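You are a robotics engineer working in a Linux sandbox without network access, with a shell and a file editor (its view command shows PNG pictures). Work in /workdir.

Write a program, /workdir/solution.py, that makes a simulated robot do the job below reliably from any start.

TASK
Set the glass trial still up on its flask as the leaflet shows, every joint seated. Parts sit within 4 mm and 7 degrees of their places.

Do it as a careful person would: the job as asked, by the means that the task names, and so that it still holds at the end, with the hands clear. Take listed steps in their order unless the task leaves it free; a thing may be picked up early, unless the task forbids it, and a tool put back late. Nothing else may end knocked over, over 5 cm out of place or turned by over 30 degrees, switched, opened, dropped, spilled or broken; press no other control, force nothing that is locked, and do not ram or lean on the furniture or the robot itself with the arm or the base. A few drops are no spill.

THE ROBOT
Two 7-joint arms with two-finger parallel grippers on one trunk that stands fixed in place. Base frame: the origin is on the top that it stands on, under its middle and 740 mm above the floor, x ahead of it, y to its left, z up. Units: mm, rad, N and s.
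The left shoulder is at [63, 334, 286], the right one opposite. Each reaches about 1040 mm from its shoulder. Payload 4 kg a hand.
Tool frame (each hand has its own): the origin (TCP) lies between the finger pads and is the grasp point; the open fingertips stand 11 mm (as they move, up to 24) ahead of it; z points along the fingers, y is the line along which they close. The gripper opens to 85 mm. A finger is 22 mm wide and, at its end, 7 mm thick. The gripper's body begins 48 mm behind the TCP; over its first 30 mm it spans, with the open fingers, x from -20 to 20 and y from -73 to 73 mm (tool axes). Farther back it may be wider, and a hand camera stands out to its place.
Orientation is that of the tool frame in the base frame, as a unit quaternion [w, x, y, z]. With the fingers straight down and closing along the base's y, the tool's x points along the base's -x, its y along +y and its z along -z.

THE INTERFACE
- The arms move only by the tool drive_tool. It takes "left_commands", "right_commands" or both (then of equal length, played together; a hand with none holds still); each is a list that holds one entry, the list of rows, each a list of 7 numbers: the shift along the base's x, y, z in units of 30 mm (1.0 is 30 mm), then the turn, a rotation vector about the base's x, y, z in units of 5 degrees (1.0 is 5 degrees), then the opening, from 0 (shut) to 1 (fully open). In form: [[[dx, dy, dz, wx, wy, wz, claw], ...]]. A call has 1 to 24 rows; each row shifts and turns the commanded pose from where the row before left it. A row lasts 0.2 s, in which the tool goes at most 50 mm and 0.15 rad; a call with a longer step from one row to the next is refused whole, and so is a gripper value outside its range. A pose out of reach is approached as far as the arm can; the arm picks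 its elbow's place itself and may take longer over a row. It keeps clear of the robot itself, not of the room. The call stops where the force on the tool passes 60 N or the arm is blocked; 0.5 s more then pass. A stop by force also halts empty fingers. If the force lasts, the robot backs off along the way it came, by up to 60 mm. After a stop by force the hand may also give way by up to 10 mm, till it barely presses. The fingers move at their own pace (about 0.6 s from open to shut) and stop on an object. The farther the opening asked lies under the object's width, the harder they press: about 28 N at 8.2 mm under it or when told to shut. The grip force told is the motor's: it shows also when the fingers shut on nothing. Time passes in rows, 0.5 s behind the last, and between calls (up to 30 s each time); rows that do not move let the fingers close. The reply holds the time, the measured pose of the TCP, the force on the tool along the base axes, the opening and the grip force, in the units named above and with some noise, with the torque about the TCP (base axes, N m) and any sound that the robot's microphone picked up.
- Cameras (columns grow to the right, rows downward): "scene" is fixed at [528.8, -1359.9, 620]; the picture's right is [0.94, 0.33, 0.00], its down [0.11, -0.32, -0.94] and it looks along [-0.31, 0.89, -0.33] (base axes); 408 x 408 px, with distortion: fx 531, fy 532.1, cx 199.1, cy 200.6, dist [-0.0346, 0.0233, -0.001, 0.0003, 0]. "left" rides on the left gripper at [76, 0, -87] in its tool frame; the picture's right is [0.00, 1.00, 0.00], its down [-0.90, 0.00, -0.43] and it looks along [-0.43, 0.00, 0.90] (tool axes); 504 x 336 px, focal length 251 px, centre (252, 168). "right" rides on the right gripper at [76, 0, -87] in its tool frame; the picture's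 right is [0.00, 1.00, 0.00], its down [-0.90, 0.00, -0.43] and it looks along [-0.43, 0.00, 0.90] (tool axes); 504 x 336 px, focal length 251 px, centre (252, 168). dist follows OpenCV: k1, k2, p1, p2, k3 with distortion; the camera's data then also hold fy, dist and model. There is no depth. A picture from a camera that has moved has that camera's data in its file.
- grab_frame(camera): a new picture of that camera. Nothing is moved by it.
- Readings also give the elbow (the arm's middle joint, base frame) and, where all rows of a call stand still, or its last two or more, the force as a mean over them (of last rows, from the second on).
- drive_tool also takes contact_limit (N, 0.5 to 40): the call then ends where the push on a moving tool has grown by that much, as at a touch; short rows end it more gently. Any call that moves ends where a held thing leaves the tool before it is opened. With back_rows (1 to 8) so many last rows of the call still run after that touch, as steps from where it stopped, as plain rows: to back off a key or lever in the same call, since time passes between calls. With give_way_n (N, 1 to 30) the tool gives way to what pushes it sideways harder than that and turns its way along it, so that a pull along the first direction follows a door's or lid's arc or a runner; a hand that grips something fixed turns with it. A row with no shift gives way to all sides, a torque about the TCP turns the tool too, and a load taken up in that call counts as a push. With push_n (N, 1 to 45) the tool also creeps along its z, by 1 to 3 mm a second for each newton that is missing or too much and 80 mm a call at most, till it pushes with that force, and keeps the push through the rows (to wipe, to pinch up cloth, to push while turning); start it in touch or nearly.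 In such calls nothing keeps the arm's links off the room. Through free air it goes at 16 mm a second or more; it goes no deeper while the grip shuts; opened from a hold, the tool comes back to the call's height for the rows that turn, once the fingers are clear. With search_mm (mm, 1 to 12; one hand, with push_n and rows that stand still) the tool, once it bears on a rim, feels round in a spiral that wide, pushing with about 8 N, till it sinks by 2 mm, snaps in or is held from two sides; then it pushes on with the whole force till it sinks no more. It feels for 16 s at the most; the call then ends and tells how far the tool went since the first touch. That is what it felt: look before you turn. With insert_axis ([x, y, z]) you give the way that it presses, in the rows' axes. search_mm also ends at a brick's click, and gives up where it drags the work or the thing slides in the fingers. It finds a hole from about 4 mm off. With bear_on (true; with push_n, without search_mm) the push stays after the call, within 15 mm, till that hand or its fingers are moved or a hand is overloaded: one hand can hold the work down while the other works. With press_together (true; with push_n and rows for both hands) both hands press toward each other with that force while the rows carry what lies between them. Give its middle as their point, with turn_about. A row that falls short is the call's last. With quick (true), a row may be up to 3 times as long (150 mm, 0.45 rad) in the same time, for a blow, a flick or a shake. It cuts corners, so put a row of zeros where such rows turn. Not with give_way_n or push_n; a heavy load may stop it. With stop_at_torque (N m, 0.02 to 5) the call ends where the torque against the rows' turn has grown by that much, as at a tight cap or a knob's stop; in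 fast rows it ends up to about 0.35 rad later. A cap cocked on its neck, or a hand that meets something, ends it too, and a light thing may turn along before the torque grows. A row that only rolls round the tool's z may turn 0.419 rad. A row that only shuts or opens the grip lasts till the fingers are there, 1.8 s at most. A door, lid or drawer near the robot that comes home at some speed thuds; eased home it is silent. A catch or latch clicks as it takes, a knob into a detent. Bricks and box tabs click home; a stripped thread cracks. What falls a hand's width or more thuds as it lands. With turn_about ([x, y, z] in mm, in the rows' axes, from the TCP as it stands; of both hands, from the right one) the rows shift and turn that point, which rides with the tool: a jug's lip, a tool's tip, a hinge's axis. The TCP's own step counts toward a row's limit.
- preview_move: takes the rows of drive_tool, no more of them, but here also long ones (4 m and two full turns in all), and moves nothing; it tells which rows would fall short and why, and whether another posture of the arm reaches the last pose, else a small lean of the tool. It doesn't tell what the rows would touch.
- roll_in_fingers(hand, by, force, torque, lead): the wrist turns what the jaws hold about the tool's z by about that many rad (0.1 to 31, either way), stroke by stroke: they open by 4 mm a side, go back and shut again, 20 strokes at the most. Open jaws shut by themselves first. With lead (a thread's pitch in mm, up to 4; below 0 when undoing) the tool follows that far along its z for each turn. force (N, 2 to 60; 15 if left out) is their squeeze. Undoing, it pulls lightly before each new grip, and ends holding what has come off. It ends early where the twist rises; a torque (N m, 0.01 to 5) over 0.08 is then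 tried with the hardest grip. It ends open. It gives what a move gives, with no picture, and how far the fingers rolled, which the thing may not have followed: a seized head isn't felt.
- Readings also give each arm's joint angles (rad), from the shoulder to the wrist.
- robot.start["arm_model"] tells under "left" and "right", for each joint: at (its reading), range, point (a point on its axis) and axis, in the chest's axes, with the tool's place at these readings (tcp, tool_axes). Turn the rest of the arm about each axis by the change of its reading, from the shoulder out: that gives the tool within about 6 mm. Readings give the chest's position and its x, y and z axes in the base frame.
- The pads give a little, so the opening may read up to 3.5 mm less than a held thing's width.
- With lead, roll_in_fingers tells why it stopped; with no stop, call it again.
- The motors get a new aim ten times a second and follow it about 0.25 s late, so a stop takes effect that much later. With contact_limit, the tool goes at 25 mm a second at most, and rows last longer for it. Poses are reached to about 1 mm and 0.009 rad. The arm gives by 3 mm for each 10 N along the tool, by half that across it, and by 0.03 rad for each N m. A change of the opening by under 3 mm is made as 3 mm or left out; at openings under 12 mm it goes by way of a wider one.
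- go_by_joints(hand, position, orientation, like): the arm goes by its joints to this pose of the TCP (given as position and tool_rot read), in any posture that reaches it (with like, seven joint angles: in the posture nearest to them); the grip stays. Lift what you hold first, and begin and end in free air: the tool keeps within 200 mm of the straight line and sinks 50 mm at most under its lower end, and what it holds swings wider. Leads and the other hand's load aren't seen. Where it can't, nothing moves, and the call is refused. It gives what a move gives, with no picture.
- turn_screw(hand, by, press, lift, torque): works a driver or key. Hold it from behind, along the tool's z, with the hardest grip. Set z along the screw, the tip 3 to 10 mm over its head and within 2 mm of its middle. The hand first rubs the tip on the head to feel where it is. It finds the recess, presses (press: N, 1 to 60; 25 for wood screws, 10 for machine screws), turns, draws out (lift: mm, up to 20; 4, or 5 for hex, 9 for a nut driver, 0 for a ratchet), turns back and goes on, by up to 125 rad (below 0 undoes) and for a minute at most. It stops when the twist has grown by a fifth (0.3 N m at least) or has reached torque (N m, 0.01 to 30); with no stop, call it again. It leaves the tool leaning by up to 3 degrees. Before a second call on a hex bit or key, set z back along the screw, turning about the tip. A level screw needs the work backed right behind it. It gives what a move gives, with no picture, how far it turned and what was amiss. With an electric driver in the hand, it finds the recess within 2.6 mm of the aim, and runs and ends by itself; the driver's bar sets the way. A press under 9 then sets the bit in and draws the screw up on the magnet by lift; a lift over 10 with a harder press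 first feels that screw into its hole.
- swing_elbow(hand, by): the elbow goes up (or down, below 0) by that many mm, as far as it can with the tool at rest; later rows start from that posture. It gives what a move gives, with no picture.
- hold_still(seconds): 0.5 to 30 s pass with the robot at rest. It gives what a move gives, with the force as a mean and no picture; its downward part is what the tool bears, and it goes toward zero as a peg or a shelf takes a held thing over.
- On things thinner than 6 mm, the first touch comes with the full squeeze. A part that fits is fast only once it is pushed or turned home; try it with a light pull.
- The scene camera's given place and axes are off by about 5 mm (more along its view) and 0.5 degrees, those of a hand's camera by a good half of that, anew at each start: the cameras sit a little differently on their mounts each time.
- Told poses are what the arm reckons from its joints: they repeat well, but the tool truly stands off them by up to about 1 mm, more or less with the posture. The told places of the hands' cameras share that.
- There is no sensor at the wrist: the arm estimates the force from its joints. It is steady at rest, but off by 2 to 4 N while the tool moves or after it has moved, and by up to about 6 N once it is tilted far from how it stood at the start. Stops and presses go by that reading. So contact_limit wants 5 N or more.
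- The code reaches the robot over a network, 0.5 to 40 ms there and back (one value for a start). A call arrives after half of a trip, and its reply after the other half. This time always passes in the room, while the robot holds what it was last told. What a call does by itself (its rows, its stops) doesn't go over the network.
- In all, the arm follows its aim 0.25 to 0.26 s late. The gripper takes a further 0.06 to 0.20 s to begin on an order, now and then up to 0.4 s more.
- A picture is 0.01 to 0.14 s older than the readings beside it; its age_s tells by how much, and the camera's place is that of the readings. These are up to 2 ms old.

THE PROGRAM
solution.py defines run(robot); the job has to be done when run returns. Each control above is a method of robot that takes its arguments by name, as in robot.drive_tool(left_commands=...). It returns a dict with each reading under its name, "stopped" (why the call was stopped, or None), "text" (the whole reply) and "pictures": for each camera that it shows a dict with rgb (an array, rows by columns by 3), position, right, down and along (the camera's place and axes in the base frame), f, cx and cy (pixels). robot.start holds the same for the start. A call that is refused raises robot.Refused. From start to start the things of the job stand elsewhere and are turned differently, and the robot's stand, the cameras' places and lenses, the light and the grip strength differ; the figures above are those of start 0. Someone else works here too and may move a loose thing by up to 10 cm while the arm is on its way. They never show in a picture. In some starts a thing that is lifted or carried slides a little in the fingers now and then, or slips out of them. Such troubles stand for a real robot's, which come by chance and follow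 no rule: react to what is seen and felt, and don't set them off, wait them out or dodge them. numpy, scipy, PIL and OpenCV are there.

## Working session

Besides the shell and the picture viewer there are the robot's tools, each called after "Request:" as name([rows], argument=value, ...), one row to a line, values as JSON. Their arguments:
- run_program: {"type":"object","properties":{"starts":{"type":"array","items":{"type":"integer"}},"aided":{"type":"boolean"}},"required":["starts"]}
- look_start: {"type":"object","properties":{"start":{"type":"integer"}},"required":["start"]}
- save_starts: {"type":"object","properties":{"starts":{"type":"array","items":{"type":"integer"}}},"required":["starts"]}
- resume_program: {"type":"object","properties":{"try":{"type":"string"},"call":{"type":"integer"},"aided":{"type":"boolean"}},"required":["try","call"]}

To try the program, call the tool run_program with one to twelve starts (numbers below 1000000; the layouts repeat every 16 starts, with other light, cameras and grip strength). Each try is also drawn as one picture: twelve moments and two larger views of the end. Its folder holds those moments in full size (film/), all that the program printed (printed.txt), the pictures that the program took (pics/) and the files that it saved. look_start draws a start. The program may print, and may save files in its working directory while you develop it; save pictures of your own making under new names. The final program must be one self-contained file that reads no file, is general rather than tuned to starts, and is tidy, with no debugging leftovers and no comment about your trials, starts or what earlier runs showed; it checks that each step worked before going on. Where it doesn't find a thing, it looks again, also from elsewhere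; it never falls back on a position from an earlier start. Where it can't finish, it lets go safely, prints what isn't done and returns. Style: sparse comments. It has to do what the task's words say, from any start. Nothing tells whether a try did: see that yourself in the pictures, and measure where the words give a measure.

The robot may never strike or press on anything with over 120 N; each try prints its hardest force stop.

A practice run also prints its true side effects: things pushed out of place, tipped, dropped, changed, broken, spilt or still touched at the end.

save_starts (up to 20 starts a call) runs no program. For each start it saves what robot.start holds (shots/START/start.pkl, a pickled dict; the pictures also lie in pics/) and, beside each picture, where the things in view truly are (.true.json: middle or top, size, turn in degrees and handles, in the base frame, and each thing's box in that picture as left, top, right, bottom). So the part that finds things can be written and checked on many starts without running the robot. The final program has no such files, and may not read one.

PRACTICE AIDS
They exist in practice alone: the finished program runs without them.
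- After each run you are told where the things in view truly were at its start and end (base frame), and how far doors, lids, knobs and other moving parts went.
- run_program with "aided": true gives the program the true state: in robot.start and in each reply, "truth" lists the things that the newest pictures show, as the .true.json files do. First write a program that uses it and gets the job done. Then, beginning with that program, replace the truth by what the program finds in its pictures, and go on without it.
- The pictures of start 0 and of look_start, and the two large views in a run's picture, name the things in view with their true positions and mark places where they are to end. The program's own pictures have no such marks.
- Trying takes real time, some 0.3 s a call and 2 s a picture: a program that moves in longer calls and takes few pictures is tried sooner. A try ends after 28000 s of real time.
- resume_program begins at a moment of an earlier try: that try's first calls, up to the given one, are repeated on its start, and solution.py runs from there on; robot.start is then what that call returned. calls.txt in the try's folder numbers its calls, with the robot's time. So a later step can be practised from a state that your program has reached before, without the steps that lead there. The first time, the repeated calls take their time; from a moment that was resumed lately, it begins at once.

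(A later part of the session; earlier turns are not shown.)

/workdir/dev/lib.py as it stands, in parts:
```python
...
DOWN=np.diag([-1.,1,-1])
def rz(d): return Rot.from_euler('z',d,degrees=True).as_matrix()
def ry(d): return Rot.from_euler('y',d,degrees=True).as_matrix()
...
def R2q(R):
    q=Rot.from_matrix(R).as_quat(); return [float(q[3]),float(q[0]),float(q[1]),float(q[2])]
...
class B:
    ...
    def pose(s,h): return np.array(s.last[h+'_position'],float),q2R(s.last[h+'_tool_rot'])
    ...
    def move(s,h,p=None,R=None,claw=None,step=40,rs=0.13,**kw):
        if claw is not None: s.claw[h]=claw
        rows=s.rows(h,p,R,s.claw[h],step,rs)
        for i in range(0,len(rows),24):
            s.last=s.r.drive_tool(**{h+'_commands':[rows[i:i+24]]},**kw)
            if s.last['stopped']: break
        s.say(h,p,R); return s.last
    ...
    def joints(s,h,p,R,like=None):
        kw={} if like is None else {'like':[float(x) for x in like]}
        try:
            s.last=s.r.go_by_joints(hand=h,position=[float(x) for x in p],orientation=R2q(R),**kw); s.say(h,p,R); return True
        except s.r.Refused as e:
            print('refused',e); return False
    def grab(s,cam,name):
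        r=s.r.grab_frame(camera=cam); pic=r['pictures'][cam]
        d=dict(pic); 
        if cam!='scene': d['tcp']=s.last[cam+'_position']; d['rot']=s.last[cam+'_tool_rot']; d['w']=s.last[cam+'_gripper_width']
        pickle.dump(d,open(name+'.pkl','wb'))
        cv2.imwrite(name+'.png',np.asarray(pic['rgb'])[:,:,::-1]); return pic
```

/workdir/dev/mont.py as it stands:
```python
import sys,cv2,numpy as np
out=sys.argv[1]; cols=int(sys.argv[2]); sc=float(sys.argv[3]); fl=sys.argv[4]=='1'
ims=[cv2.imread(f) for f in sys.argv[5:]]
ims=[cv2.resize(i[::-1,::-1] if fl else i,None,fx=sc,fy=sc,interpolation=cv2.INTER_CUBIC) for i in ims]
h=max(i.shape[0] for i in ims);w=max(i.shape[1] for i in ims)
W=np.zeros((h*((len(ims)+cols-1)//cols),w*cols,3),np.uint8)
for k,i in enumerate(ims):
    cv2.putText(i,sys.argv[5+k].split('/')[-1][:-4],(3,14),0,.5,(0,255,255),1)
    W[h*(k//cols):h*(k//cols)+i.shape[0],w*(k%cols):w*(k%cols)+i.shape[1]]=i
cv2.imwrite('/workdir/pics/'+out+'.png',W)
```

Request:
run_program(starts=[1], aided=true)

```text
start 1: the program ran to its end; ended at 193 s after 185 calls; force stops 0; side effects: none; picture: runs/005_start1/film.png
truly, at the start (base frame, mm): packed column middle [165.0, 137.0, 66.0], turned 90.0 degrees; still head middle [171.0, -371.0, 68.0], turned 90.0 degrees; cold finger middle [165.0, 5.0, 51.0], turned 90.0 degrees; thermometer adapter middle [165.0, 71.0, 52.0], turned 90.0 degrees; thermometer middle [165.0, -502.0, 81.0], turned 90.0 degrees; feed funnel middle [166.0, -437.0, 76.0], turned 90.0 degrees; stopper middle [165.0, -305.0, 49.0], turned 90.0 degrees
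truly, at the end (base frame, mm): packed column middle [115.0, -150.0, 156.0], turned 89.0 degrees; still head middle [171.0, -371.0, 68.0], turned 90.0 degrees; cold finger middle [117.0, -147.0, 216.0], turned 94.0 degrees; thermometer adapter middle [115.0, -190.0, 138.0], turned 89.0 degrees; thermometer middle [227.0, 21.0, 6.0], turned 150.0 degrees; feed funnel middle [116.0, -110.0, 162.0], turned 91.0 degrees; stopper middle [115.0, -110.0, 211.0], turned 91.0 degrees; trial still leaflet middle [-160.0, -483.0, 133.0], turned 97.0 degrees
 0.442, 0.086, 2.159, -0.079, 0.546, -2.307] None
left t 176.0 at [165.5   4.9  87.1] err [ 0.5 -0.1  0.1] [-0.17 -0.38 -0.42] F [-0.5, -1.7, -0.7] w 46.5 0.1 q [1.328, 0.438, 0.093, 2.166, -0.068, 0.534, -2.314] None
left t 177.6 at [165.4   4.9  87.2] err None None F [-0.4, -1.7, -0.4] w 23.5 29.5 q [1.328, 0.438, 0.093, 2.166, -0.068, 0.534, -2.314] None
left t 179.3 at [165.3   5.4 142.6] err [-0.1  0.5  0.4] [ 0.22 -0.13  0.09] F [0.9, -2.4, -1.6] w 23.5 29.3 q [1.347, 0.316, 0.113, 2.093, -0.045, 0.738, -2.342] None
left t 181.1 at [195.8   4.4 350.6] err [ 0.4 -0.5  0.4] [-0.28  0.23  0.25] F [0.0, -2.0, 0.4] w 23.5 29.2 q [1.285, 0.093, 0.131, 1.62, -0.017, 1.426, -2.288] None
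left t 182.5 at [ 199.5 -150.5  348.7] err [-0.5 -0.4 -1.5] [ 0.28 -0.23 -0.32] F [0.2, -0.1, -0.4] w 23.5 29.6 q [1.368, 0.459, 0.138, 1.127, -0.056, 1.564, -2.372] None
left t 183.6 at [ 115.1 -149.8  351.9] err [-0.3  0.3  1.7] [-0.35 -0.09  0.25] F [0.1, -2.2, -1.3] w 23.5 29.7 q [1.52, 0.407, 0.11, 1.199, -0.044, 1.532, -2.557] None
left t 184.4 at [ 116.  -149.6  339.2] err [ 0.6  0.5 -1. ] [0.23 0.28 0.19] F [-1.4, -1.5, -0.4] w 23.5 29.4 q [1.515, 0.415, 0.108, 1.225, -0.047, 1.506, -2.552] None
left t 185.1 at [ 115.  -150.7  340.2] err [-0.4 -0.6  0. ] [ 0.23  0.28 -0.32] F [-1.0, -1.7, -1.2] w 23.5 29.8 q [1.517, 0.419, 0.106, 1.218, -0.047, 1.511, -2.546] None
left t 188.0 at [ 115.1 -150.5  285.1] err [-0.3 -0.4 -0.1] [-0.07 -0.32  0.25] F [-0.2, -1.0, -0.7] w 23.5 29.1 q [1.524, 0.435, 0.105, 1.372, -0.038, 1.337, -2.56] None
   ins clock: 188.0 ["left joints allow a turn about the tool's z of: [6.283, -1.047]"]
   over seat [-0.3 -0.4 -6.1]
left t 189.0 at [ 115.1 -150.5  285.1] err None None F [-0.3, -1.2, -0.7] w 23.5 29.8 q [1.525, 0.433, 0.105, 1.374, -0.038, 1.335, -2.56] None
left t 189.9 at [ 115.1 -150.5  285.1] err None None F [-0.4, -1.1, -0.5] w 40.0 0.0 q [1.525, 0.433, 0.105, 1.374, -0.038, 1.335, -2.56] None
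   open clock: 189.9 ["left joints allow a turn about the tool's z of: [6.283, -1.047]"]
left t 191.2 at [ 115.2 -150.2  335.7] err [0.1 0.3 0.6] [-0.06  0.1  -0.32] F [0.1, -0.8, -0.4] w 40.3 0.0 q [1.515, 0.414, 0.103, 1.239, -0.044, 1.491, -2.548] None
TRUE {'name': 'cold finger', 'centre': [117.0, -147.0, 216.0], 'size': [27.0, 27.0, 90.0], 'yaw': 94.0, 'tilt': 4, 'foot_top_z': [170.0, 263.0]}
left t 193.3 at [200.1 -51.4 379.7] err [ 0.1 -1.4 -0.3] None F [0.0, -2.7, 0.3] w 40.0 0.1 q [1.326, 0.22, 0.15, 1.377, -0.035, 1.55, -2.311] None
```

```bash
cd /workdir; sed -e 's/ q \[[^]]*\]//' -e 's/\["left joints allow[^"]*"\]//' runs/005_start1/printed.txt | cut -c1-170 | head -130
```

```text
right t 2.6 at [  29.6 -639.6  370. ] err [-0.4  0.4  0. ] [-0.11 -0.11  0.11] F [0.0, 0.0, -0.1] w 85.1 0.1 None
left t 16.8 at [200.2  -0.3 300.4] err [ 0.2 -0.3  0.4] [-0.25 -0.03  0.09] F [0.8, -1.7, -0.4] w 85.1 0.0 None
===== adapter
left t 17.5 at [200.2  -0.3 300.3] err [ 0.   0.  -0.1] None F [0.8, -1.8, -0.5] w 85.1 0.0 None
left t 18.2 at [220.3   0.7 300.3] err [ 0.3  1.  -0.1] None F [-0.7, -1.0, 0.4] w 85.1 0.0 None
left t 19.1 at [219.2  71.1 299.3] err [-0.8  0.1 -1.1] [-0.22  0.13 -0.  ] F [-1.1, -2.0, -0.3] w 45.1 0.0 None
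left t 20.7 at [164.6  70.2 144.7] err [-0.4 -0.8  0.7] [ 0.28 -0.23 -0.  ] F [-0.2, -1.6, 0.4] w 45.1 0.0 None
left t 23.6 at [166.1  70.9  83.6] err [ 1.1 -0.1 -0.4] [0.04 0.16 0.09] F [-1.0, -1.9, 0.9] w 45.1 0.1 None
left t 24.4 at [165.   71.3  84.5] err [0.  0.3 0.5] [ 0.04  0.16 -0.  ] F [-1.3, -1.8, 0.8] w 45.1 0.0 None
left t 26.0 at [165.1  70.9  84.4] err None None F [-1.4, -1.2, 0.6] w 20.4 23.3 None
left t 27.7 at [164.8  70.4 139.6] err [-0.3 -0.5  0.2] [-0.16  0.04 -0.  ] F [0.8, -1.4, -0.5] w 20.4 23.4 None
left t 28.7 at [195.3  72.1 207.4] err [0.2 1.2 0. ] [-0.06  0.1   0.09] F [0.1, -1.8, -0.7] w 20.4 23.3 None
left t 30.7 at [ 200.  -190.7  206.8] err [ 0.  -0.6 -0.6] [ 0.1   0.06 -0.42] F [-0.4, -2.4, -0.3] w 20.4 23.3 None
left t 31.9 at [ 116.1 -190.1  207.7] err [1.  0.  0.3] [-0.06  0.1   0.25] F [0.8, -3.0, -0.2] w 20.4 23.0 None
left t 32.6 at [ 114.6 -190.9  197.6] err [-0.5 -0.8  0.2] [-0.03  0.25  0.09] F [0.3, -3.6, -0.2] w 20.4 23.3 None
left t 33.3 at [ 114.7 -189.4  196.9] err [-0.4  0.7 -0.5] [ 0.12 -0.19  0.09] F [0.3, -4.0, -0.8] w 20.4 23.8 None
left t 35.4 at [ 115.3 -190.3  170.3] err [ 0.2 -0.2  7.9] [ 0.12 -0.19 -0.42] F [-0.1, -0.9, 1.1] w 20.4 23.6 stopped in row 7 (left hand): the force on the tool changed
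   ins clock: 35.4 ["left joints allow a turn about the tool's z of: [2.618, -0.873]", "stopped in row 7 (left hand): the force on the tool changed by as much as was aske
   over seat [ 0.2 -0.2  1.9]
left t 36.4 at [ 115.3 -190.4  170.3] err None None F [-0.1, -1.2, 0.7] w 20.4 23.2 None
left t 37.3 at [ 115.3 -190.4  170.2] err None None F [0.1, -1.1, 0.3] w 38.4 0.2 None
   open clock: 37.3 
left t 38.6 at [ 115.  -190.3  220.6] err [-0.3  0.1  0.4] [-0.13 -0.22  0.09] F [-0.8, -2.4, 0.3] w 38.4 0.1 None
TRUE {'name': 'thermometer adapter', 'centre': [115.0, -191.0, 138.0], 'size': [27.0, 27.0, 52.0], 'yaw': 89.0, 'tilt': 0, 'foot_top_z': [112.0, 164.0]}
===== thermo
left t 39.4 at [ 115.  -190.   230.3] err [0.  0.3 0.3] None F [-0.6, -2.2, 0.6] w 38.4 0.2 None
left t 40.5 at [ 220.7 -190.1  229. ] err [ 0.7 -0.1 -1. ] None F [-1.3, 0.0, 0.1] w 38.4 0.0 None
left t 43.4 at [ 219.1 -451.8  228.9] err [-0.9 50.2 -1.1] [ 3.58 -1.97  0.43] F [0.6, -2.4, -0.1] w 28.3 0.0 None
left t 46.7 at [ 184.6 -480.9  210.9] err [19.6 21.1 10.9] [ 0.99 -1.01  0.28] F [1.4, -3.3, 0.2] w 28.3 0.0 None
left t 50.3 at [ 165.3 -501.8  139.6] err [ 0.3  0.2 -0.4] [-0.22  0.27 -0.15] F [-0.9, -2.0, 0.2] w 28.3 0.2 None
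left t 51.0 at [ 165.3 -501.7  139.4] err [ 0.3  0.3 -0.6] [-0.04 -0.22 -0.19] F [-1.2, -2.2, -0.3] w 28.3 0.1 None
left t 52.1 at [ 165.3 -501.7  140.1] err None None F [-1.2, -2.3, -0.4] w 5.9 27.7 None
left t 53.8 at [ 165.  -500.5  176.1] err [ -0.3   1.2 -19. ] [-0.28  0.16  0.41] F [0.7, -1.8, -1.3] w 5.9 28.0 None
left t 55.0 at [ 166.7 -498.3  186.9] err [ -28.6    3.4 -127.2] [-0.37  0.1   0.43] F [1.0, -0.9, 0.0] w 5.9 27.9 None
left t 58.7 at [ 200.6 -190.7  313.2] err [ 0.6 -1.  -0.9] [-0.27 -0.07 -0.13] F [1.3, -2.5, -1.2] w 5.9 27.6 None
left t 59.8 at [ 115.  -189.4  315. ] err [-0.3  0.3  0.9] [ 0.06 -0.12 -0.06] F [0.9, -2.2, -1.1] w 5.9 28.8 None
left t 60.5 at [ 115.1 -189.5  303.7] err [-0.2  0.2 -0.4] [ 0.16 -0.06 -0.08] F [0.7, -2.4, -0.5] w 5.9 27.9 None
left t 62.0 at [ 116.  -189.5  305.2] err [0.7 0.2 1.1] [ 0.07 -0.08  0.1 ] F [0.3, -2.8, -0.5] w 5.9 27.7 None
left t 63.3 at [ 115.8 -190.5  300.9] err [  0.5  -0.8 101.8] [-0.35 -0.09  0.04] F [-0.1, -2.3, 0.1] w 5.9 27.9 stopped in row 4 (left hand): the force on the tool chang
   ins clock: 63.3 ["left joints allow a turn about the tool's z of: [6.283, -0.873]", "stopped in row 4 (left hand): the force on the tool changed by as much as was aske
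   over seat [ 0.5 -0.8 95.8]
left t 64.3 at [ 115.4 -189.4  300.7] err None None F [0.0, -2.0, -0.5] w 5.9 27.7 None
left t 65.4 at [ 115.5 -189.4  300.6] err None None F [-0.1, -2.0, -0.8] w 22.7 0.1 None
   open clock: 65.4 ["left joints allow a turn about the tool's z of: [6.283, -0.873]", 'heard: thud']
left t 66.7 at [ 116.1 -189.   351.4] err [0.6 0.4 0.8] [ 0.05 -0.1   0.  ] F [0.0, -2.7, -2.3] w 22.7 0.0 None
TRUE {'name': 'thermometer adapter', 'centre': [115.0, -190.0, 138.0], 'size': [27.0, 27.0, 52.0], 'yaw': 89.0, 'tilt': 0, 'foot_top_z': [112.0, 164.0]}
TRUE {'name': 'thermometer', 'centre': [227.0, 21.0, 6.0], 'size': [13.0, 13.0, 156.0], 'yaw': 150.0, 'tilt': 88, 'foot_top_z': [-6.0, 18.0]}
===== funnel
left t 67.5 at [ 116.1 -189.   351. ] err [ 0.   0.  -0.4] None F [-0.1, -2.8, -2.2] w 22.7 0.0 None
left t 68.8 at [ 220.1 -189.7  351.3] err [ 0.1 -0.7 -0.1] None F [0.8, -1.1, -0.3] w 22.7 0.1 None
left t 71.3 at [ 219.2 -378.4  350.8] err [-0.8 58.6 -0.6] [-2.14  0.99  0.02] F [0.6, -1.6, 0.3] w 45.9 0.0 None
left t 73.2 at [ 165.2 -436.4  183.4] err [ 0.2  0.6 -0.6] [-0.05  0.13  0.18] F [0.6, -0.8, -1.0] w 45.9 0.1 None
left t 76.1 at [ 165.6 -437.2  124.4] err [ 0.6 -0.2  0.4] [-0.11  0.23  0.17] F [0.5, -2.2, -0.2] w 45.9 0.0 None
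left t 76.8 at [ 164.4 -437.5  123. ] err [-0.6 -0.5 -1. ] [ 0.1  -0.24 -0.36] F [0.7, -2.1, -0.8] w 45.9 0.0 None
left t 77.9 at [ 164.5 -437.5  124.1] err None None F [0.7, -2.7, -1.2] w 24.9 26.2 None
left t 79.8 at [ 164.6 -437.4  179.3] err [0.1 0.1 0.2] [ 0.2  -0.26  0.15] F [1.0, -1.6, -0.4] w 24.9 25.7 None
left t 81.4 at [ 185.2 -436.4  224.9] err [ -9.3   1.1 -22.2] [-0.4   0.05  0.21] F [0.7, -3.6, -0.9] w 24.9 25.8 None
left t 84.6 at [ 199.2 -109.8  247.6] err [-0.8  0.7  0.5] [-0.2   0.26 -0.25] F [0.7, -1.8, -1.9] w 24.9 25.8 None
left t 85.7 at [ 114.3 -110.7  247.3] err [-0.2 -0.2  0.2] [ 0.01 -0.27 -0.19] F [1.2, -1.3, -0.6] w 24.9 26.3 None
left t 86.4 at [ 114.9 -110.6  236.6] err [ 0.4 -0.1 -0.5] [ 0.04 -0.21  0.22] F [1.6, -0.9, 0.6] w 24.9 25.9 None
left t 87.2 at [ 114.  -110.6  237.7] err [-0.5 -0.1  0.6] [ 0.05 -0.2   0.32] F [1.5, -0.9, 0.6] w 24.9 25.6 None
left t 89.5 at [ 114.7 -110.9  210.2] err [ 0.2 -0.4  8.1] [-0.2   0.26 -0.25] F [0.9, -2.4, 0.6] w 24.9 25.8 stopped in row 8 (left hand): the force on the tool changed 
   ins clock: 89.5 ["left joints allow a turn about the tool's z of: [6.283, -1.047]", "stopped in row 8 (left hand): the force on the tool changed by as much as was aske
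   over seat [ 0.2 -0.4  2.1]
left t 90.5 at [ 114.8 -110.9  210.2] err None None F [1.0, -2.5, 0.4] w 24.9 25.6 None
left t 91.4 at [ 114.8 -111.   210.2] err None None F [0.9, -2.5, 0.3] w 40.9 0.1 None
   open clock: 91.4 
left t 92.7 at [ 115.4 -110.7  260.5] err [0.6 0.3 0.3] [ 0.22 -0.14 -0.12] F [1.1, -3.0, -1.4] w 40.9 0.0 None
TRUE {'name': 'feed funnel', 'centre': [117.0, -110.0, 162.0], 'size': [30.0, 33.0, 100.0], 'yaw': 91.0, 'tilt': 0, 'foot_top_z': [112.0, 212.0]}
===== stopper
left t 93.5 at [ 115.4 -110.8  260.5] err [ 0.  -0.1  0. ] None F [0.9, -2.9, -1.4] w 40.9 0.0 None
left t 94.7 at [ 220.  -110.4  260. ] err [ 0.   0.4 -0.5] None F [-1.0, -3.0, -1.0] w 40.9 0.1 None
left t 96.8 at [ 219.6 -305.6  261. ] err [-0.4 -0.6  0.5] [-0.22  0.13  0.09] F [-0.9, -2.4, 1.1] w 43.7 0.0 None
left t 98.1 at [ 164.9 -303.9  140.3] err [-0.1  1.1 -0.7] [0.1  0.06 0.09] F [0.5, -2.2, 1.4] w 43.7 0.1 None
left t 101.0 at [ 165.6 -305.1   80.9] err [ 0.6 -0.1 -0.1] [0.19 0.12 0.25] F [0.1, -1.3, 0.7] w 43.7 0.0 None
left t 101.7 at [ 164.6 -305.8   81.3] err [-0.4 -0.8  0.3] [-0.3  -0.6  -0.32] F [-0.5, -1.7, -0.3] w 43.7 0.1 None
left t 102.8 at [ 164.5 -305.7   81.3] err None None F [-0.7, -1.5, -0.3] w 20.7 24.1 None
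left t 104.6 at [ 165.2 -304.8  136.9] err [0.7 0.9 0.6] [0.1  0.06 0.09] F [1.0, -2.4, -0.1] w 20.7 24.2 None
left t 106.1 at [ 193.9 -306.4  280.7] err [-0.6 -0.7  0.4] [0.1  0.06 0.09] F [-0.6, -0.9, 0.0] w 20.7 24.1 None
left t 107.9 at [ 199.8 -110.6  280.1] err [-0.2  0.1 -0.2] [0.04 0.16 0.09] F [0.2, -2.0, -0.4] w 20.7 23.9 None
left t 109.2 at [ 114.4 -111.   279.8] err [-0.1 -0.3 -0.5] [ 0.1   0.06 -0.42] F [1.0, -1.5, -0.5] w 20.7 24.2 None
left t 110.0 at [ 115.1 -110.8  270.4] err [ 0.6 -0.1  0.1] [0.1  0.06 0.09] F [-0.7, -2.2, 0.4] w 20.7 23.8 None
left t 110.8 at [ 114.1 -110.3  270.8] err [-0.4  0.4  0.5] [-0.45 -0.15  0.09] F [-0.9, -1.8, -0.3] w 20.7 23.6 None
left t 113.0 at [ 114.8 -110.2  243.4] err [0.3 0.5 8.1] [-0.06  0.1   0.09] F [0.2, -1.5, -0.7] w 20.7 23.7 stopped in row 8 (left hand): the force on the tool changed b
   ins clock: 113.0 ["left joints allow a turn about the tool's z of: [6.283, -1.047]", "stopped in row 8 (left hand): the force on the tool changed by as much as was ask
   over seat [0.3 0.5 2.1]
left t 114.0 at [ 114.8 -110.1  243.4] err None None F [0.2, -1.5, -1.1] w 20.7 23.8 None
left t 115.2 at [ 114.8 -110.1  243.3] err None None F [0.1, -1.3, -1.6] w 36.7 0.1 None
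   open clock: 115.2 
left t 116.5 at [ 114.6 -110.   293.8] err [-0.2  0.1  0.5] [-0.06  0.1   0.09] F [1.1, -1.2, -1.7] w 36.7 0.1 None
TRUE {'name': 'stopper', 'centre': [115.0, -110.0, 211.0], 'size': [27.0, 27.0, 45.0], 'yaw': 91.0, 'tilt': 0, 'foot_top_z': [188.0, 233.0]}
===== column
left t 117.2 at [ 114.7 -109.9  293.3] err [ 0.1  0.1 -0.5] None F [1.1, -1.2, -1.6] w 36.7 0.0 None
left t 118.3 at [ 220.8 -110.   294.2] err [ 0.8 -0.1  0.4] None F [-1.5, -2.3, -1.1] w 36.7 0.1 None
left t 120.2 at [219.5 137.1 293.1] err [-0.5  0.1 -0.7] [-0.13 -0.22  0.09] F [-0.4, -2.2, -0.7] w 45.6 0.0 None
left t 121.6 at [165.1 137.5 166.4] err [0.1 0.5 0.4] [ 0.25 -0.39  0.09] F [0.7, -1.1, 0.1] w 45.6 0.1 None
left t 124.5 at [165.2 135.7 105.6] err [ 0.2 -1.3 -0.4] [ 0.13  0.22 -0.42] F [0.3, -1.7, 0.2] w 45.6 0.0 None
left t 125.2 at [165.3 137.4 106. ] err [0.3 0.4 0. ] [-0.47  0.11  0.09] F [-0.1, -2.5, -0.1] w 45.6 0.1 None
left t 126.3 at [165.3 137.4 105.9] err None None F [-0.2, -2.6, 0.1] w 24.4 26.4 None
left t 128.0 at [165.1 137.  161.7] err [-0.2 -0.4  0.8] [ 0.44 -0.26  0.25] F [0.4, -2.5, -1.8] w 24.4 26.3 None
left t 129.8 at [194.7 137.9 324.5] err [-0.6  0.5 -0.4] [-0.06  0.1  -0.42] F [-0.8, -1.4, -1.3] w 24.4 26.2 None
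left t 132.0 at [ 199.9 -149.3  324. ] err [-0.1  0.3 -0.9] [-0.32  0.07  0.09] F [0.7, -1.4, -0.6] w 24.4 26.1 None
left t 133.3 at [ 115.6 -149.4  326. ] err [0.3 0.2 1.1] [ 0.16 -0.04  0.09] F [0.1, -3.2, -0.1] w 24.4 26.5 None
left t 134.4 at [ 115.8 -149.3  222.3] err [ 0.5  0.3 -0.6] [0.1  0.06 0.25] F [0.0, -1.5, -1.3] w 24.4 26.3 None
left t 135.1 at [ 114.8 -150.1  223. ] err [-0.5 -0.5  0.1] [ 0.1   0.06 -0.32] F [-0.6, -1.7, -1.3] w 24.4 26.0 None
left t 137.4 at [ 115.6 -149.6  195.9] err [0.3 0.  8. ] [-0.35 -0.09  0.25] F [-0.3, -1.5, -0.9] w 24.4 26.0 stopped in row 8 (left hand): the force on the tool changed 
   ins clock: 137.4 ["left joints allow a turn about the tool's z of: [6.283, -0.873]", "stopped in row 8 (left hand): the force on the tool changed by as much as was ask
   over seat [0.3 0.  2. ]
left t 138.4 at [ 115.5 -149.6  195.9] err None None F [0.1, -1.4, -1.2] w 24.4 25.9 None
left t 139.3 at [ 115.5 -149.6  195.9] err None None F [0.0, -1.5, -1.4] w 40.3 0.1 None
   open clock: 139.3 
left t 140.6 at [ 115.6 -149.6  246.1] err [0.1 0.  0.2] [0.04 0.16 0.25] F [0.6, -1.8, -1.7] w 40.3 0.0 None
TRUE {'name': 'packed column', 'centre': [115.0, -150.0, 156.0], 'size': [27.0, 27.0, 80.0], 'yaw': 89.0, 'tilt': 0, 'foot_top_z': [116.0, 196.0]}
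===== head
left t 141.4 at [ 115.3 -149.6  245.9] err [-0.3  0.  -0.2] None F [0.9, -2.0, -1.3] w 40.3 0.0 None
left t 143.2 at [ 219.7 -149.6  246. ] err [-0.3  0.  -0.1] None F [-0.5, -1.4, 0.0] w 40.3 0.0 None
left t 146.4 at [ 221.2 -356.9  244.6] err [ 1.2 14.1 -1.5] [ 0.12 -0.29  0.32] F [0.5, -1.7, 0.4] w 46.5 0.1 None
left t 147.9 at [ 178.8 -367.6  189.2] err [13.8  3.4 19.2] [-0.   -0.11 -0.  ] F [1.5, -1.4, 0.5] w 46.5 0.1 None
left t 148.7 at [ 177.7 -367.8  185. ] err [12.7  3.2 75. ] [-0.01 -0.11 -0.1 ] F [1.3, -1.5, 0.7] w 46.5 0.0 None
left t 149.4 at [ 177.9 -367.9  185.5] err [12.9  3.1 75.5] [-0.   -0.11 -0.  ] F [1.3, -1.4, 0.9] w 46.5 0.1 None
left t 150.5 at [ 177.9 -367.9  185.5] err None None F [1.1, -1.5, 0.8] w 15.7 0.0 None
left t 152.2 at [ 178.1 -367.6  240.7] err [0.2 0.3 0.2] [-0.1  -0.17  0.  ] F [-0.5, -1.7, -0.8] w 15.7 0.1 None
left t 153.7 at [ 179.3 -366.2  250.8] err [ -28.6    1.7 -153.7] [-0.36 -0.2  -0.09] F [-1.2, -1.7, -0.1] w 15.7 0.1 None
left t 156.9 at [ 200.8 -147.2  404.5] err [ 0.8 -0.3  0. ] [-0.03  0.14 -0.01] F [0.1, -2.2, 0.8] w 15.7 0.0 None
left t 158.6 at [ 127.7 -147.1  404.4] err [-0.2 -0.2 -0.1] [-0.03  0.14 -0.01] F [-0.3, -2.6, -1.5] w 15.7 0.0 None
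left t 159.5 at [ 128.3 -147.   358.7] err [ 0.4 -0.1  0.2] [-0.03  0.14 -0.01] F [0.8, -1.5, 1.0] w 15.7 0.1 None
left t 160.2 at [ 128.3 -147.1  358.3] err [ 0.4 -0.2 -0.2] [ 0.02 -0.37 -0.09] F [0.8, -1.1, 0.8] w 15.7 0.0 None
left t 162.1 at [ 126.9 -146.8  322.6] err [-1.   0.1 -0.9] [-0.03  0.14 -0.01] F [2.1, -1.6, 0.2] w 15.1 0.1 None
   ins clock: 162.1 
   over seat [-1.   0.1 -6.9]
```

View /workdir/runs/005_start1/film.png

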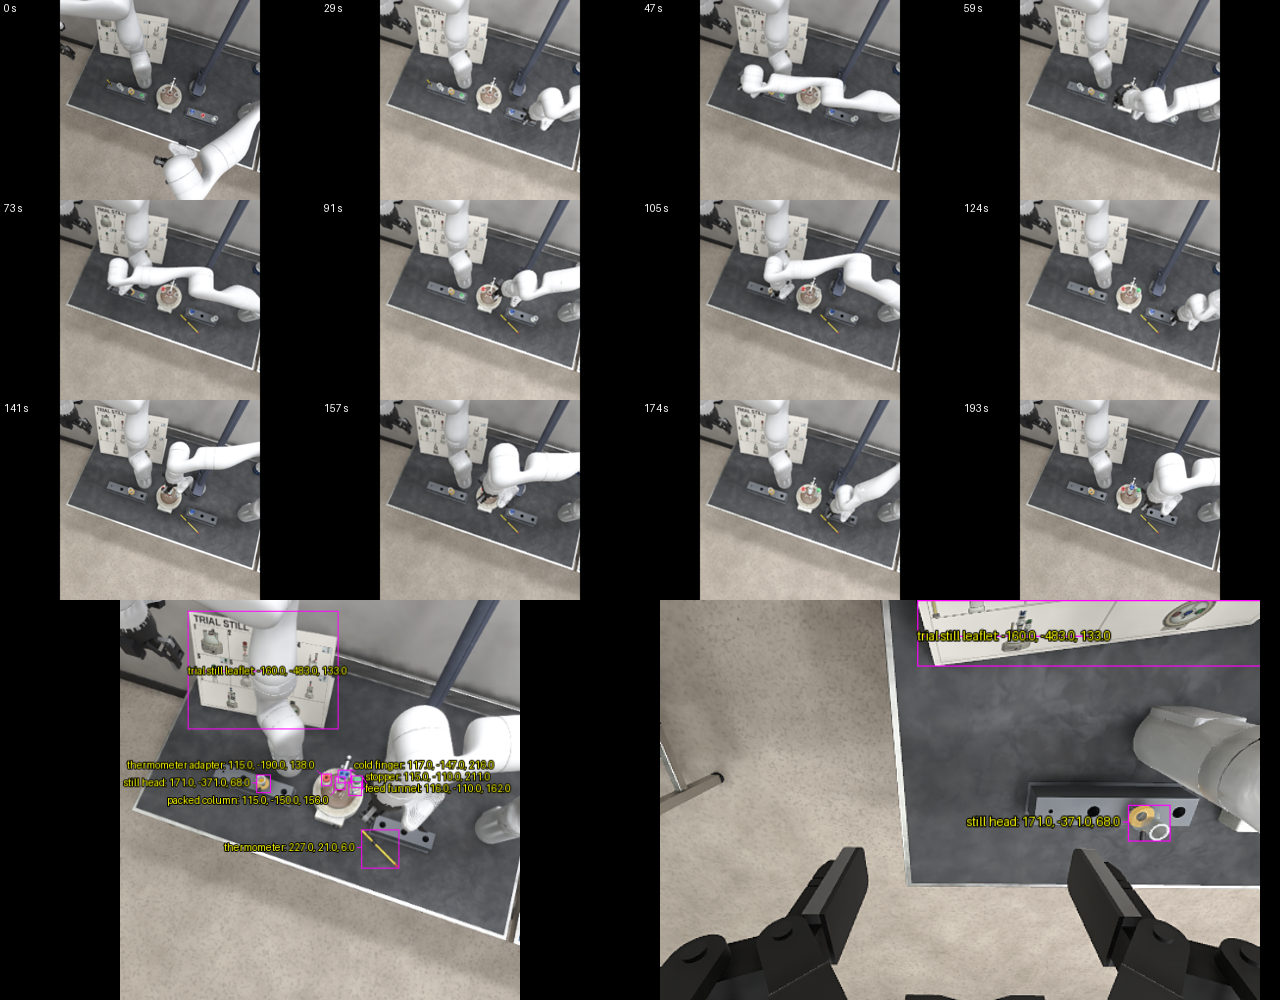

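```bash
cd /workdir; grep -E "t (43.4|46.7|50.3|53.8|55.0|71.3|81.4|146.4|147.9|148.7|153.7|104.6) " runs/005_start1/printed.txt | sed 's/err.*q/q/'; head -1 runs/005_start1/printed.txt; sed -n 1,8p runs/005_start1/calls.txt | cut -c1-200; R=runs/005_start1; python3 dev/mont.py a 3 1.2 1 $R/thermo[2456].png $R/adapter[245].png $R/funnel[45].png $R/column[45].png $R/cold4.png
```

```text
left t 43.4 at [ 219.1 -451.8  228.9] q [1.264, 1.25, -0.091, 0.024, -0.182, 1.546, -2.443] None
left t 46.7 at [ 184.6 -480.9  210.9] q [1.312, 1.279, 0.037, 0.03, -0.321, 1.461, -2.47] None
left t 50.3 at [ 165.3 -501.8  139.6] q [1.333, 1.299, 0.01, 0.232, -0.333, 1.232, -2.414] None
left t 53.8 at [ 165.  -500.5  176.1] q [1.335, 1.33, 0.063, 0.04, -0.367, 1.382, -2.477] None
left t 55.0 at [ 166.7 -498.3  186.9] q [1.332, 1.321, 0.063, 0.026, -0.367, 1.401, -2.482] None
left t 71.3 at [ 219.2 -378.4  350.8] q [1.246, 1.058, 0.049, 0.019, -0.298, 1.794, -2.468] None
left t 81.4 at [ 185.2 -436.4  224.9] q [1.33, 1.232, 0.082, 0.035, -0.278, 1.618, -2.501] None
left t 104.6 at [ 165.2 -304.8  136.9] q [1.449, 0.948, 0.117, 0.899, -0.099, 1.304, -2.491] None
left t 146.4 at [ 221.2 -356.9  244.6] q [1.319, 1.182, 0.127, 0.035, -0.178, 1.859, -2.471] None
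left t 147.9 at [ 178.8 -367.6  189.2] q [1.403, 1.077, 0.129, 0.452, -0.166, 1.545, -2.482] None
left t 148.7 at [ 177.7 -367.8  185. ] q [1.407, 1.077, 0.129, 0.466, -0.166, 1.531, -2.482] None
left t 153.7 at [ 179.3 -366.2  250.8] q [1.381, 1.171, 0.141, 0.04, -0.19, 1.855, -2.524] None
right t 2.6 at [  29.6 -639.6  370. ] err [-0.4  0.4  0. ] [-0.11 -0.11  0.11] F [0.0, 0.0, -0.1] w 85.1 0.1 q [-0.649, -0.054, 0.986, 1.686, 0.044, 1.484, -1.51] None
1 2.6 s go_by_joints
2 16.8 s go_by_joints
3 17.5 s drive_tool
4 18.2 s drive_tool
5 19.1 s drive_tool
6 20.7 s drive_tool
7 20.7 s grab_frame
8 23.6 s drive_tool
```

View /workdir/pics/a.png

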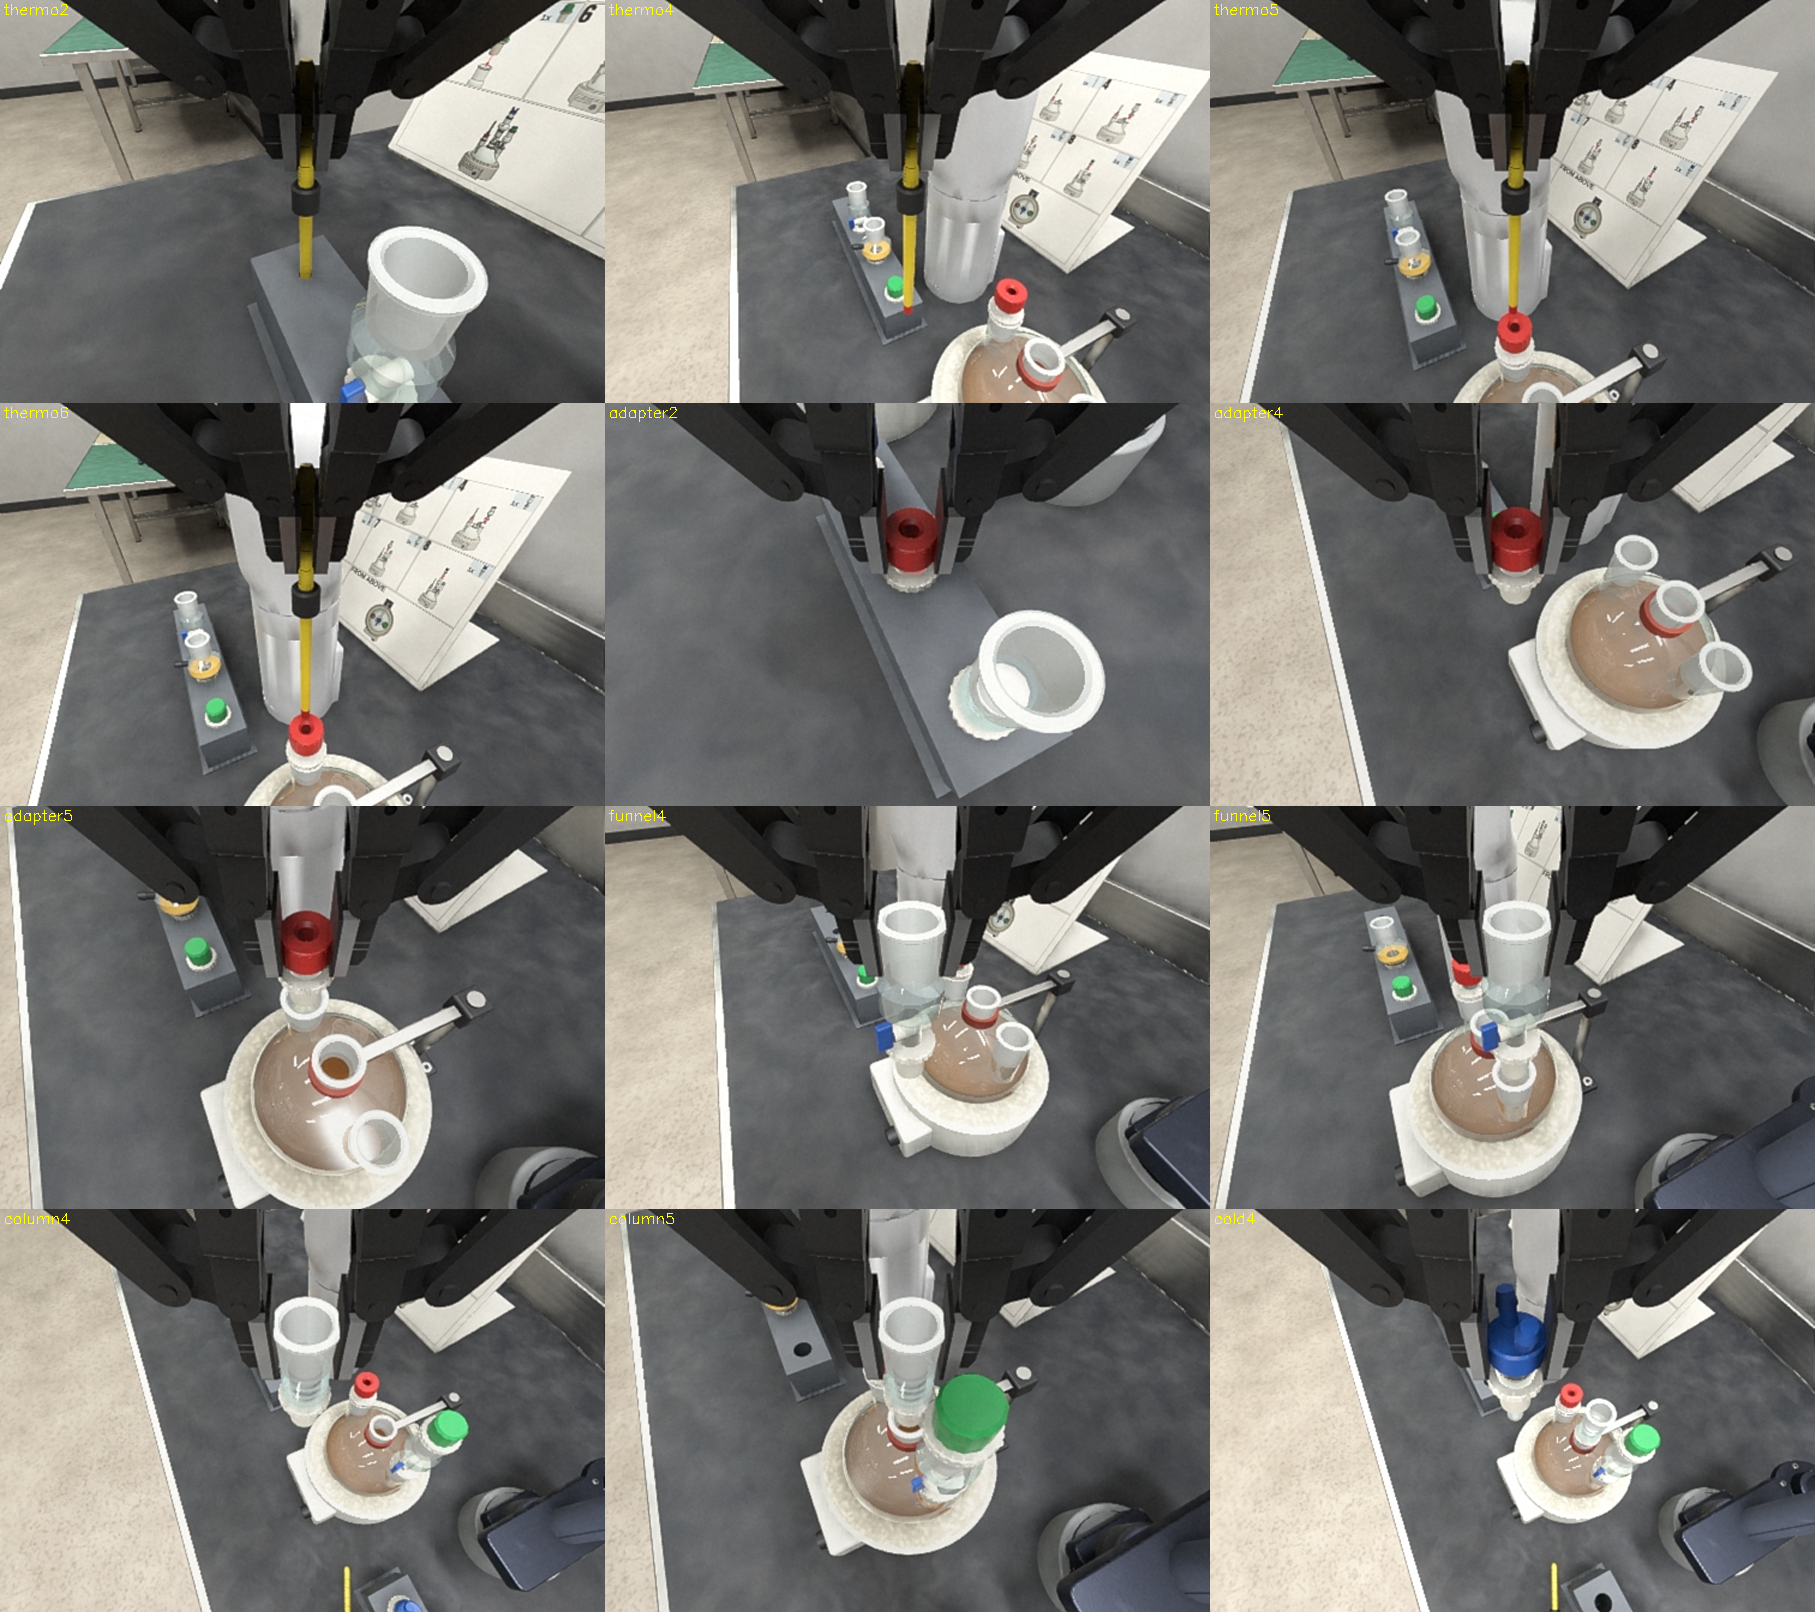

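```bash
cd /workdir/dev; python3 - <<'E'
from lib import *; from kin import *
a=Arm('right')
for q in ([0,-0.45,1.3,1.75,0.45,1.55,-1.0],[-0.3,-0.45,1.1,1.75,0.45,1.55,-1.2],[0.2,-0.45,1.5,1.75,0.45,1.55,-1.2]):
    p,R,P,A=a.fk(q); print(q,p,R[:,2],R2q(R),'elb',P[3],'wr',P[5])
E
cat > e4.py <<'E'
PARTS=[('thermometer adapter',(165,71,84),-115,0,22.5,(115,-190),136),
('thermometer',(165,-502.6,139),-112,36,6.5,(115,-190),164),
('feed funnel',(165,-437,122),-115,30,24,(115,-110),136),
('stopper',(165,-305,81),-120,5,21,(115,-110),212),
('packed column',(165,137,106),-120,0,24,(115,-150),140),
('still head',(165,-371,110),-120,25,24,(115,-150),196),
('cold finger',(165,5,87),-115,0,24,(115,-150),256)]
def ori(y,t): return rz(y)@ry(-t)@DOWN
class B2(B):
    name=None
    def say(s,h,p=None,R=None):
        p1,R1=s.pose(h); L=s.last
        ex=[l for l in L['text'].split('\n') if not l.startswith(('left','right','chest','clock','pictures','truth'))]
        T=[t for t in L.get('truth',[]) if t['name']==s.name]
        e='' if p is None or np.linalg.norm(p1-p)<2.5 else f'SHORT {p1-p}'
        print(f"{L['clock']:6.1f}",p1,e,'F',L[h+'_force'],'w',L[h+'_gripper_width'],L[h+'_grasp_force'],*[f"rel {(np.array(t['centre'])-p1).round(0)} y{t['yaw']} t{t['tilt']}" for t in T],*[x[:90] for x in ex])
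def run(robot):
    b=B2(robot); h='left'
    m=robot.start['arm_model']['right']; q=[0,-0.45,1.3,1.75,0.45,1.55,-1.0]
    p=np.array(m['tcp'])+robot.start['chest position']; R=np.array(m['tool_axes']).T
    for i in range(6,-1,-1):
        Ri=Rot.from_rotvec(np.array(m['axis'][i])*(q[i]-m['at'][i])).as_matrix(); c=np.array(m['point'][i])+robot.start['chest position']
        p=Ri@(p-c)+c; R=Ri@R
    b.joints('right',p,R,q); print(b.last['right_joint angles'])
    b.joints(h,np.array([200,0,300.]),ori(-115,0),[1.2,0.3,0,1.6,0,1.2,-2.4])
    for name,p,yaw,t,w,s,zs in PARTS:
        print('=====',name); b.name=name; tag=name.split()[-1][:5]+name[0]
        R=ori(yaw,t); p=np.array(p,float)
        zt=max(200,b.pose(h)[0][2])
        b.move(h,[220,b.pose(h)[0][1],zt],R,claw=(w+22)/85)
        if p[1]<-200: b.move(h,[220,-280,200],R)
        b.move(h,p+[0,0,55],R); b.grab(h,tag+'0')
        b.move(h,p,R,step=10,contact_limit=10)
        b.move(h,claw=0)
        g=b.pose(h)[0]
        ref=97 if name=='thermometer' else 50
        below={'thermometer':94,'cold finger':44}.get(name,24)
        seat=np.array([s[0]+g[0]-p[0],s[1]+g[1]-p[1],zs+g[2]-ref])
        b.move(h,g+[0,0,54],R,step=10)
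        zc=max(seat[2]+below+15,200)
        if name in('packed column','still head','cold finger'): zc=max(zc,g[2]-50+below+245)
        b.move(h,[220,g[1]+30,g[2]+54],R)
        b.move(h,[220,seat[1],zc],R); b.grab(h,tag+'4')
        b.move(h,[*seat[:2],zc],R)
        b.move(h,seat+[0,0,below+5],R); b.grab(h,tag+'5')
        b.move(h,seat-[0,0,6],R,step=5,contact_limit=8)
        print('   over seat',b.pose(h)[0]-seat)
        if b.pose(h)[0][2]-seat[2]<3:
            c=b.pose(h)[0]
            b.move(h,c-[0,0,5],R,step=2); b.move(h,c,R,step=3)
            if name=='thermometer adapter':
                b.move(h,c+[0,0,3],R,step=2); b.move(h,c-[0,0,4],R,step=2);b.move(h,c,R,step=3)
        b.move(h,claw=(w+16)/85)
        b.move(h,b.pose(h)[0]+[0,0,50],R,step=15)
    b.move(h,[200,-50,380])
    print(b.r.grab_frame(camera='scene')['truth'])
E
cat lib.py e4.py > ../solution.py
```

```text
[0, -0.45, 1.3, 1.75, 0.45, 1.55, -1.0] [ -20.33 -630.54  346.36] [-0.02  0.02 -1.  ] [-0.006865060610276583, -0.43116659159992987, 0.9021444253010384, 0.013552753564336821] elb [-117.59 -340.12  667.49] wr [ -13.02 -636.33  655.72]
[-0.3, -0.45, 1.1, 1.75, 0.45, 1.55, -1.2] [ -56.4  -612.12  371.71] [-0.04 -0.06 -1.  ] [-0.028056913941056957, -0.2813291657286596, 0.958877007811461, -0.02493178655972894] elb [-112.67 -285.94  667.3 ] wr [ -44.24 -592.47  680.35]
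[0.2, -0.45, 1.5, 1.75, 0.45, 1.55, -1.2] [ -11.8  -636.01  321.8 ] [-0.03  0.1  -0.99] [0.002269132695560444, -0.348211817706643, 0.9358090274075506, 0.05481646895577748] elb [-111.62 -376.38  667.57] wr [  -1.44 -668.32  629.43]
```

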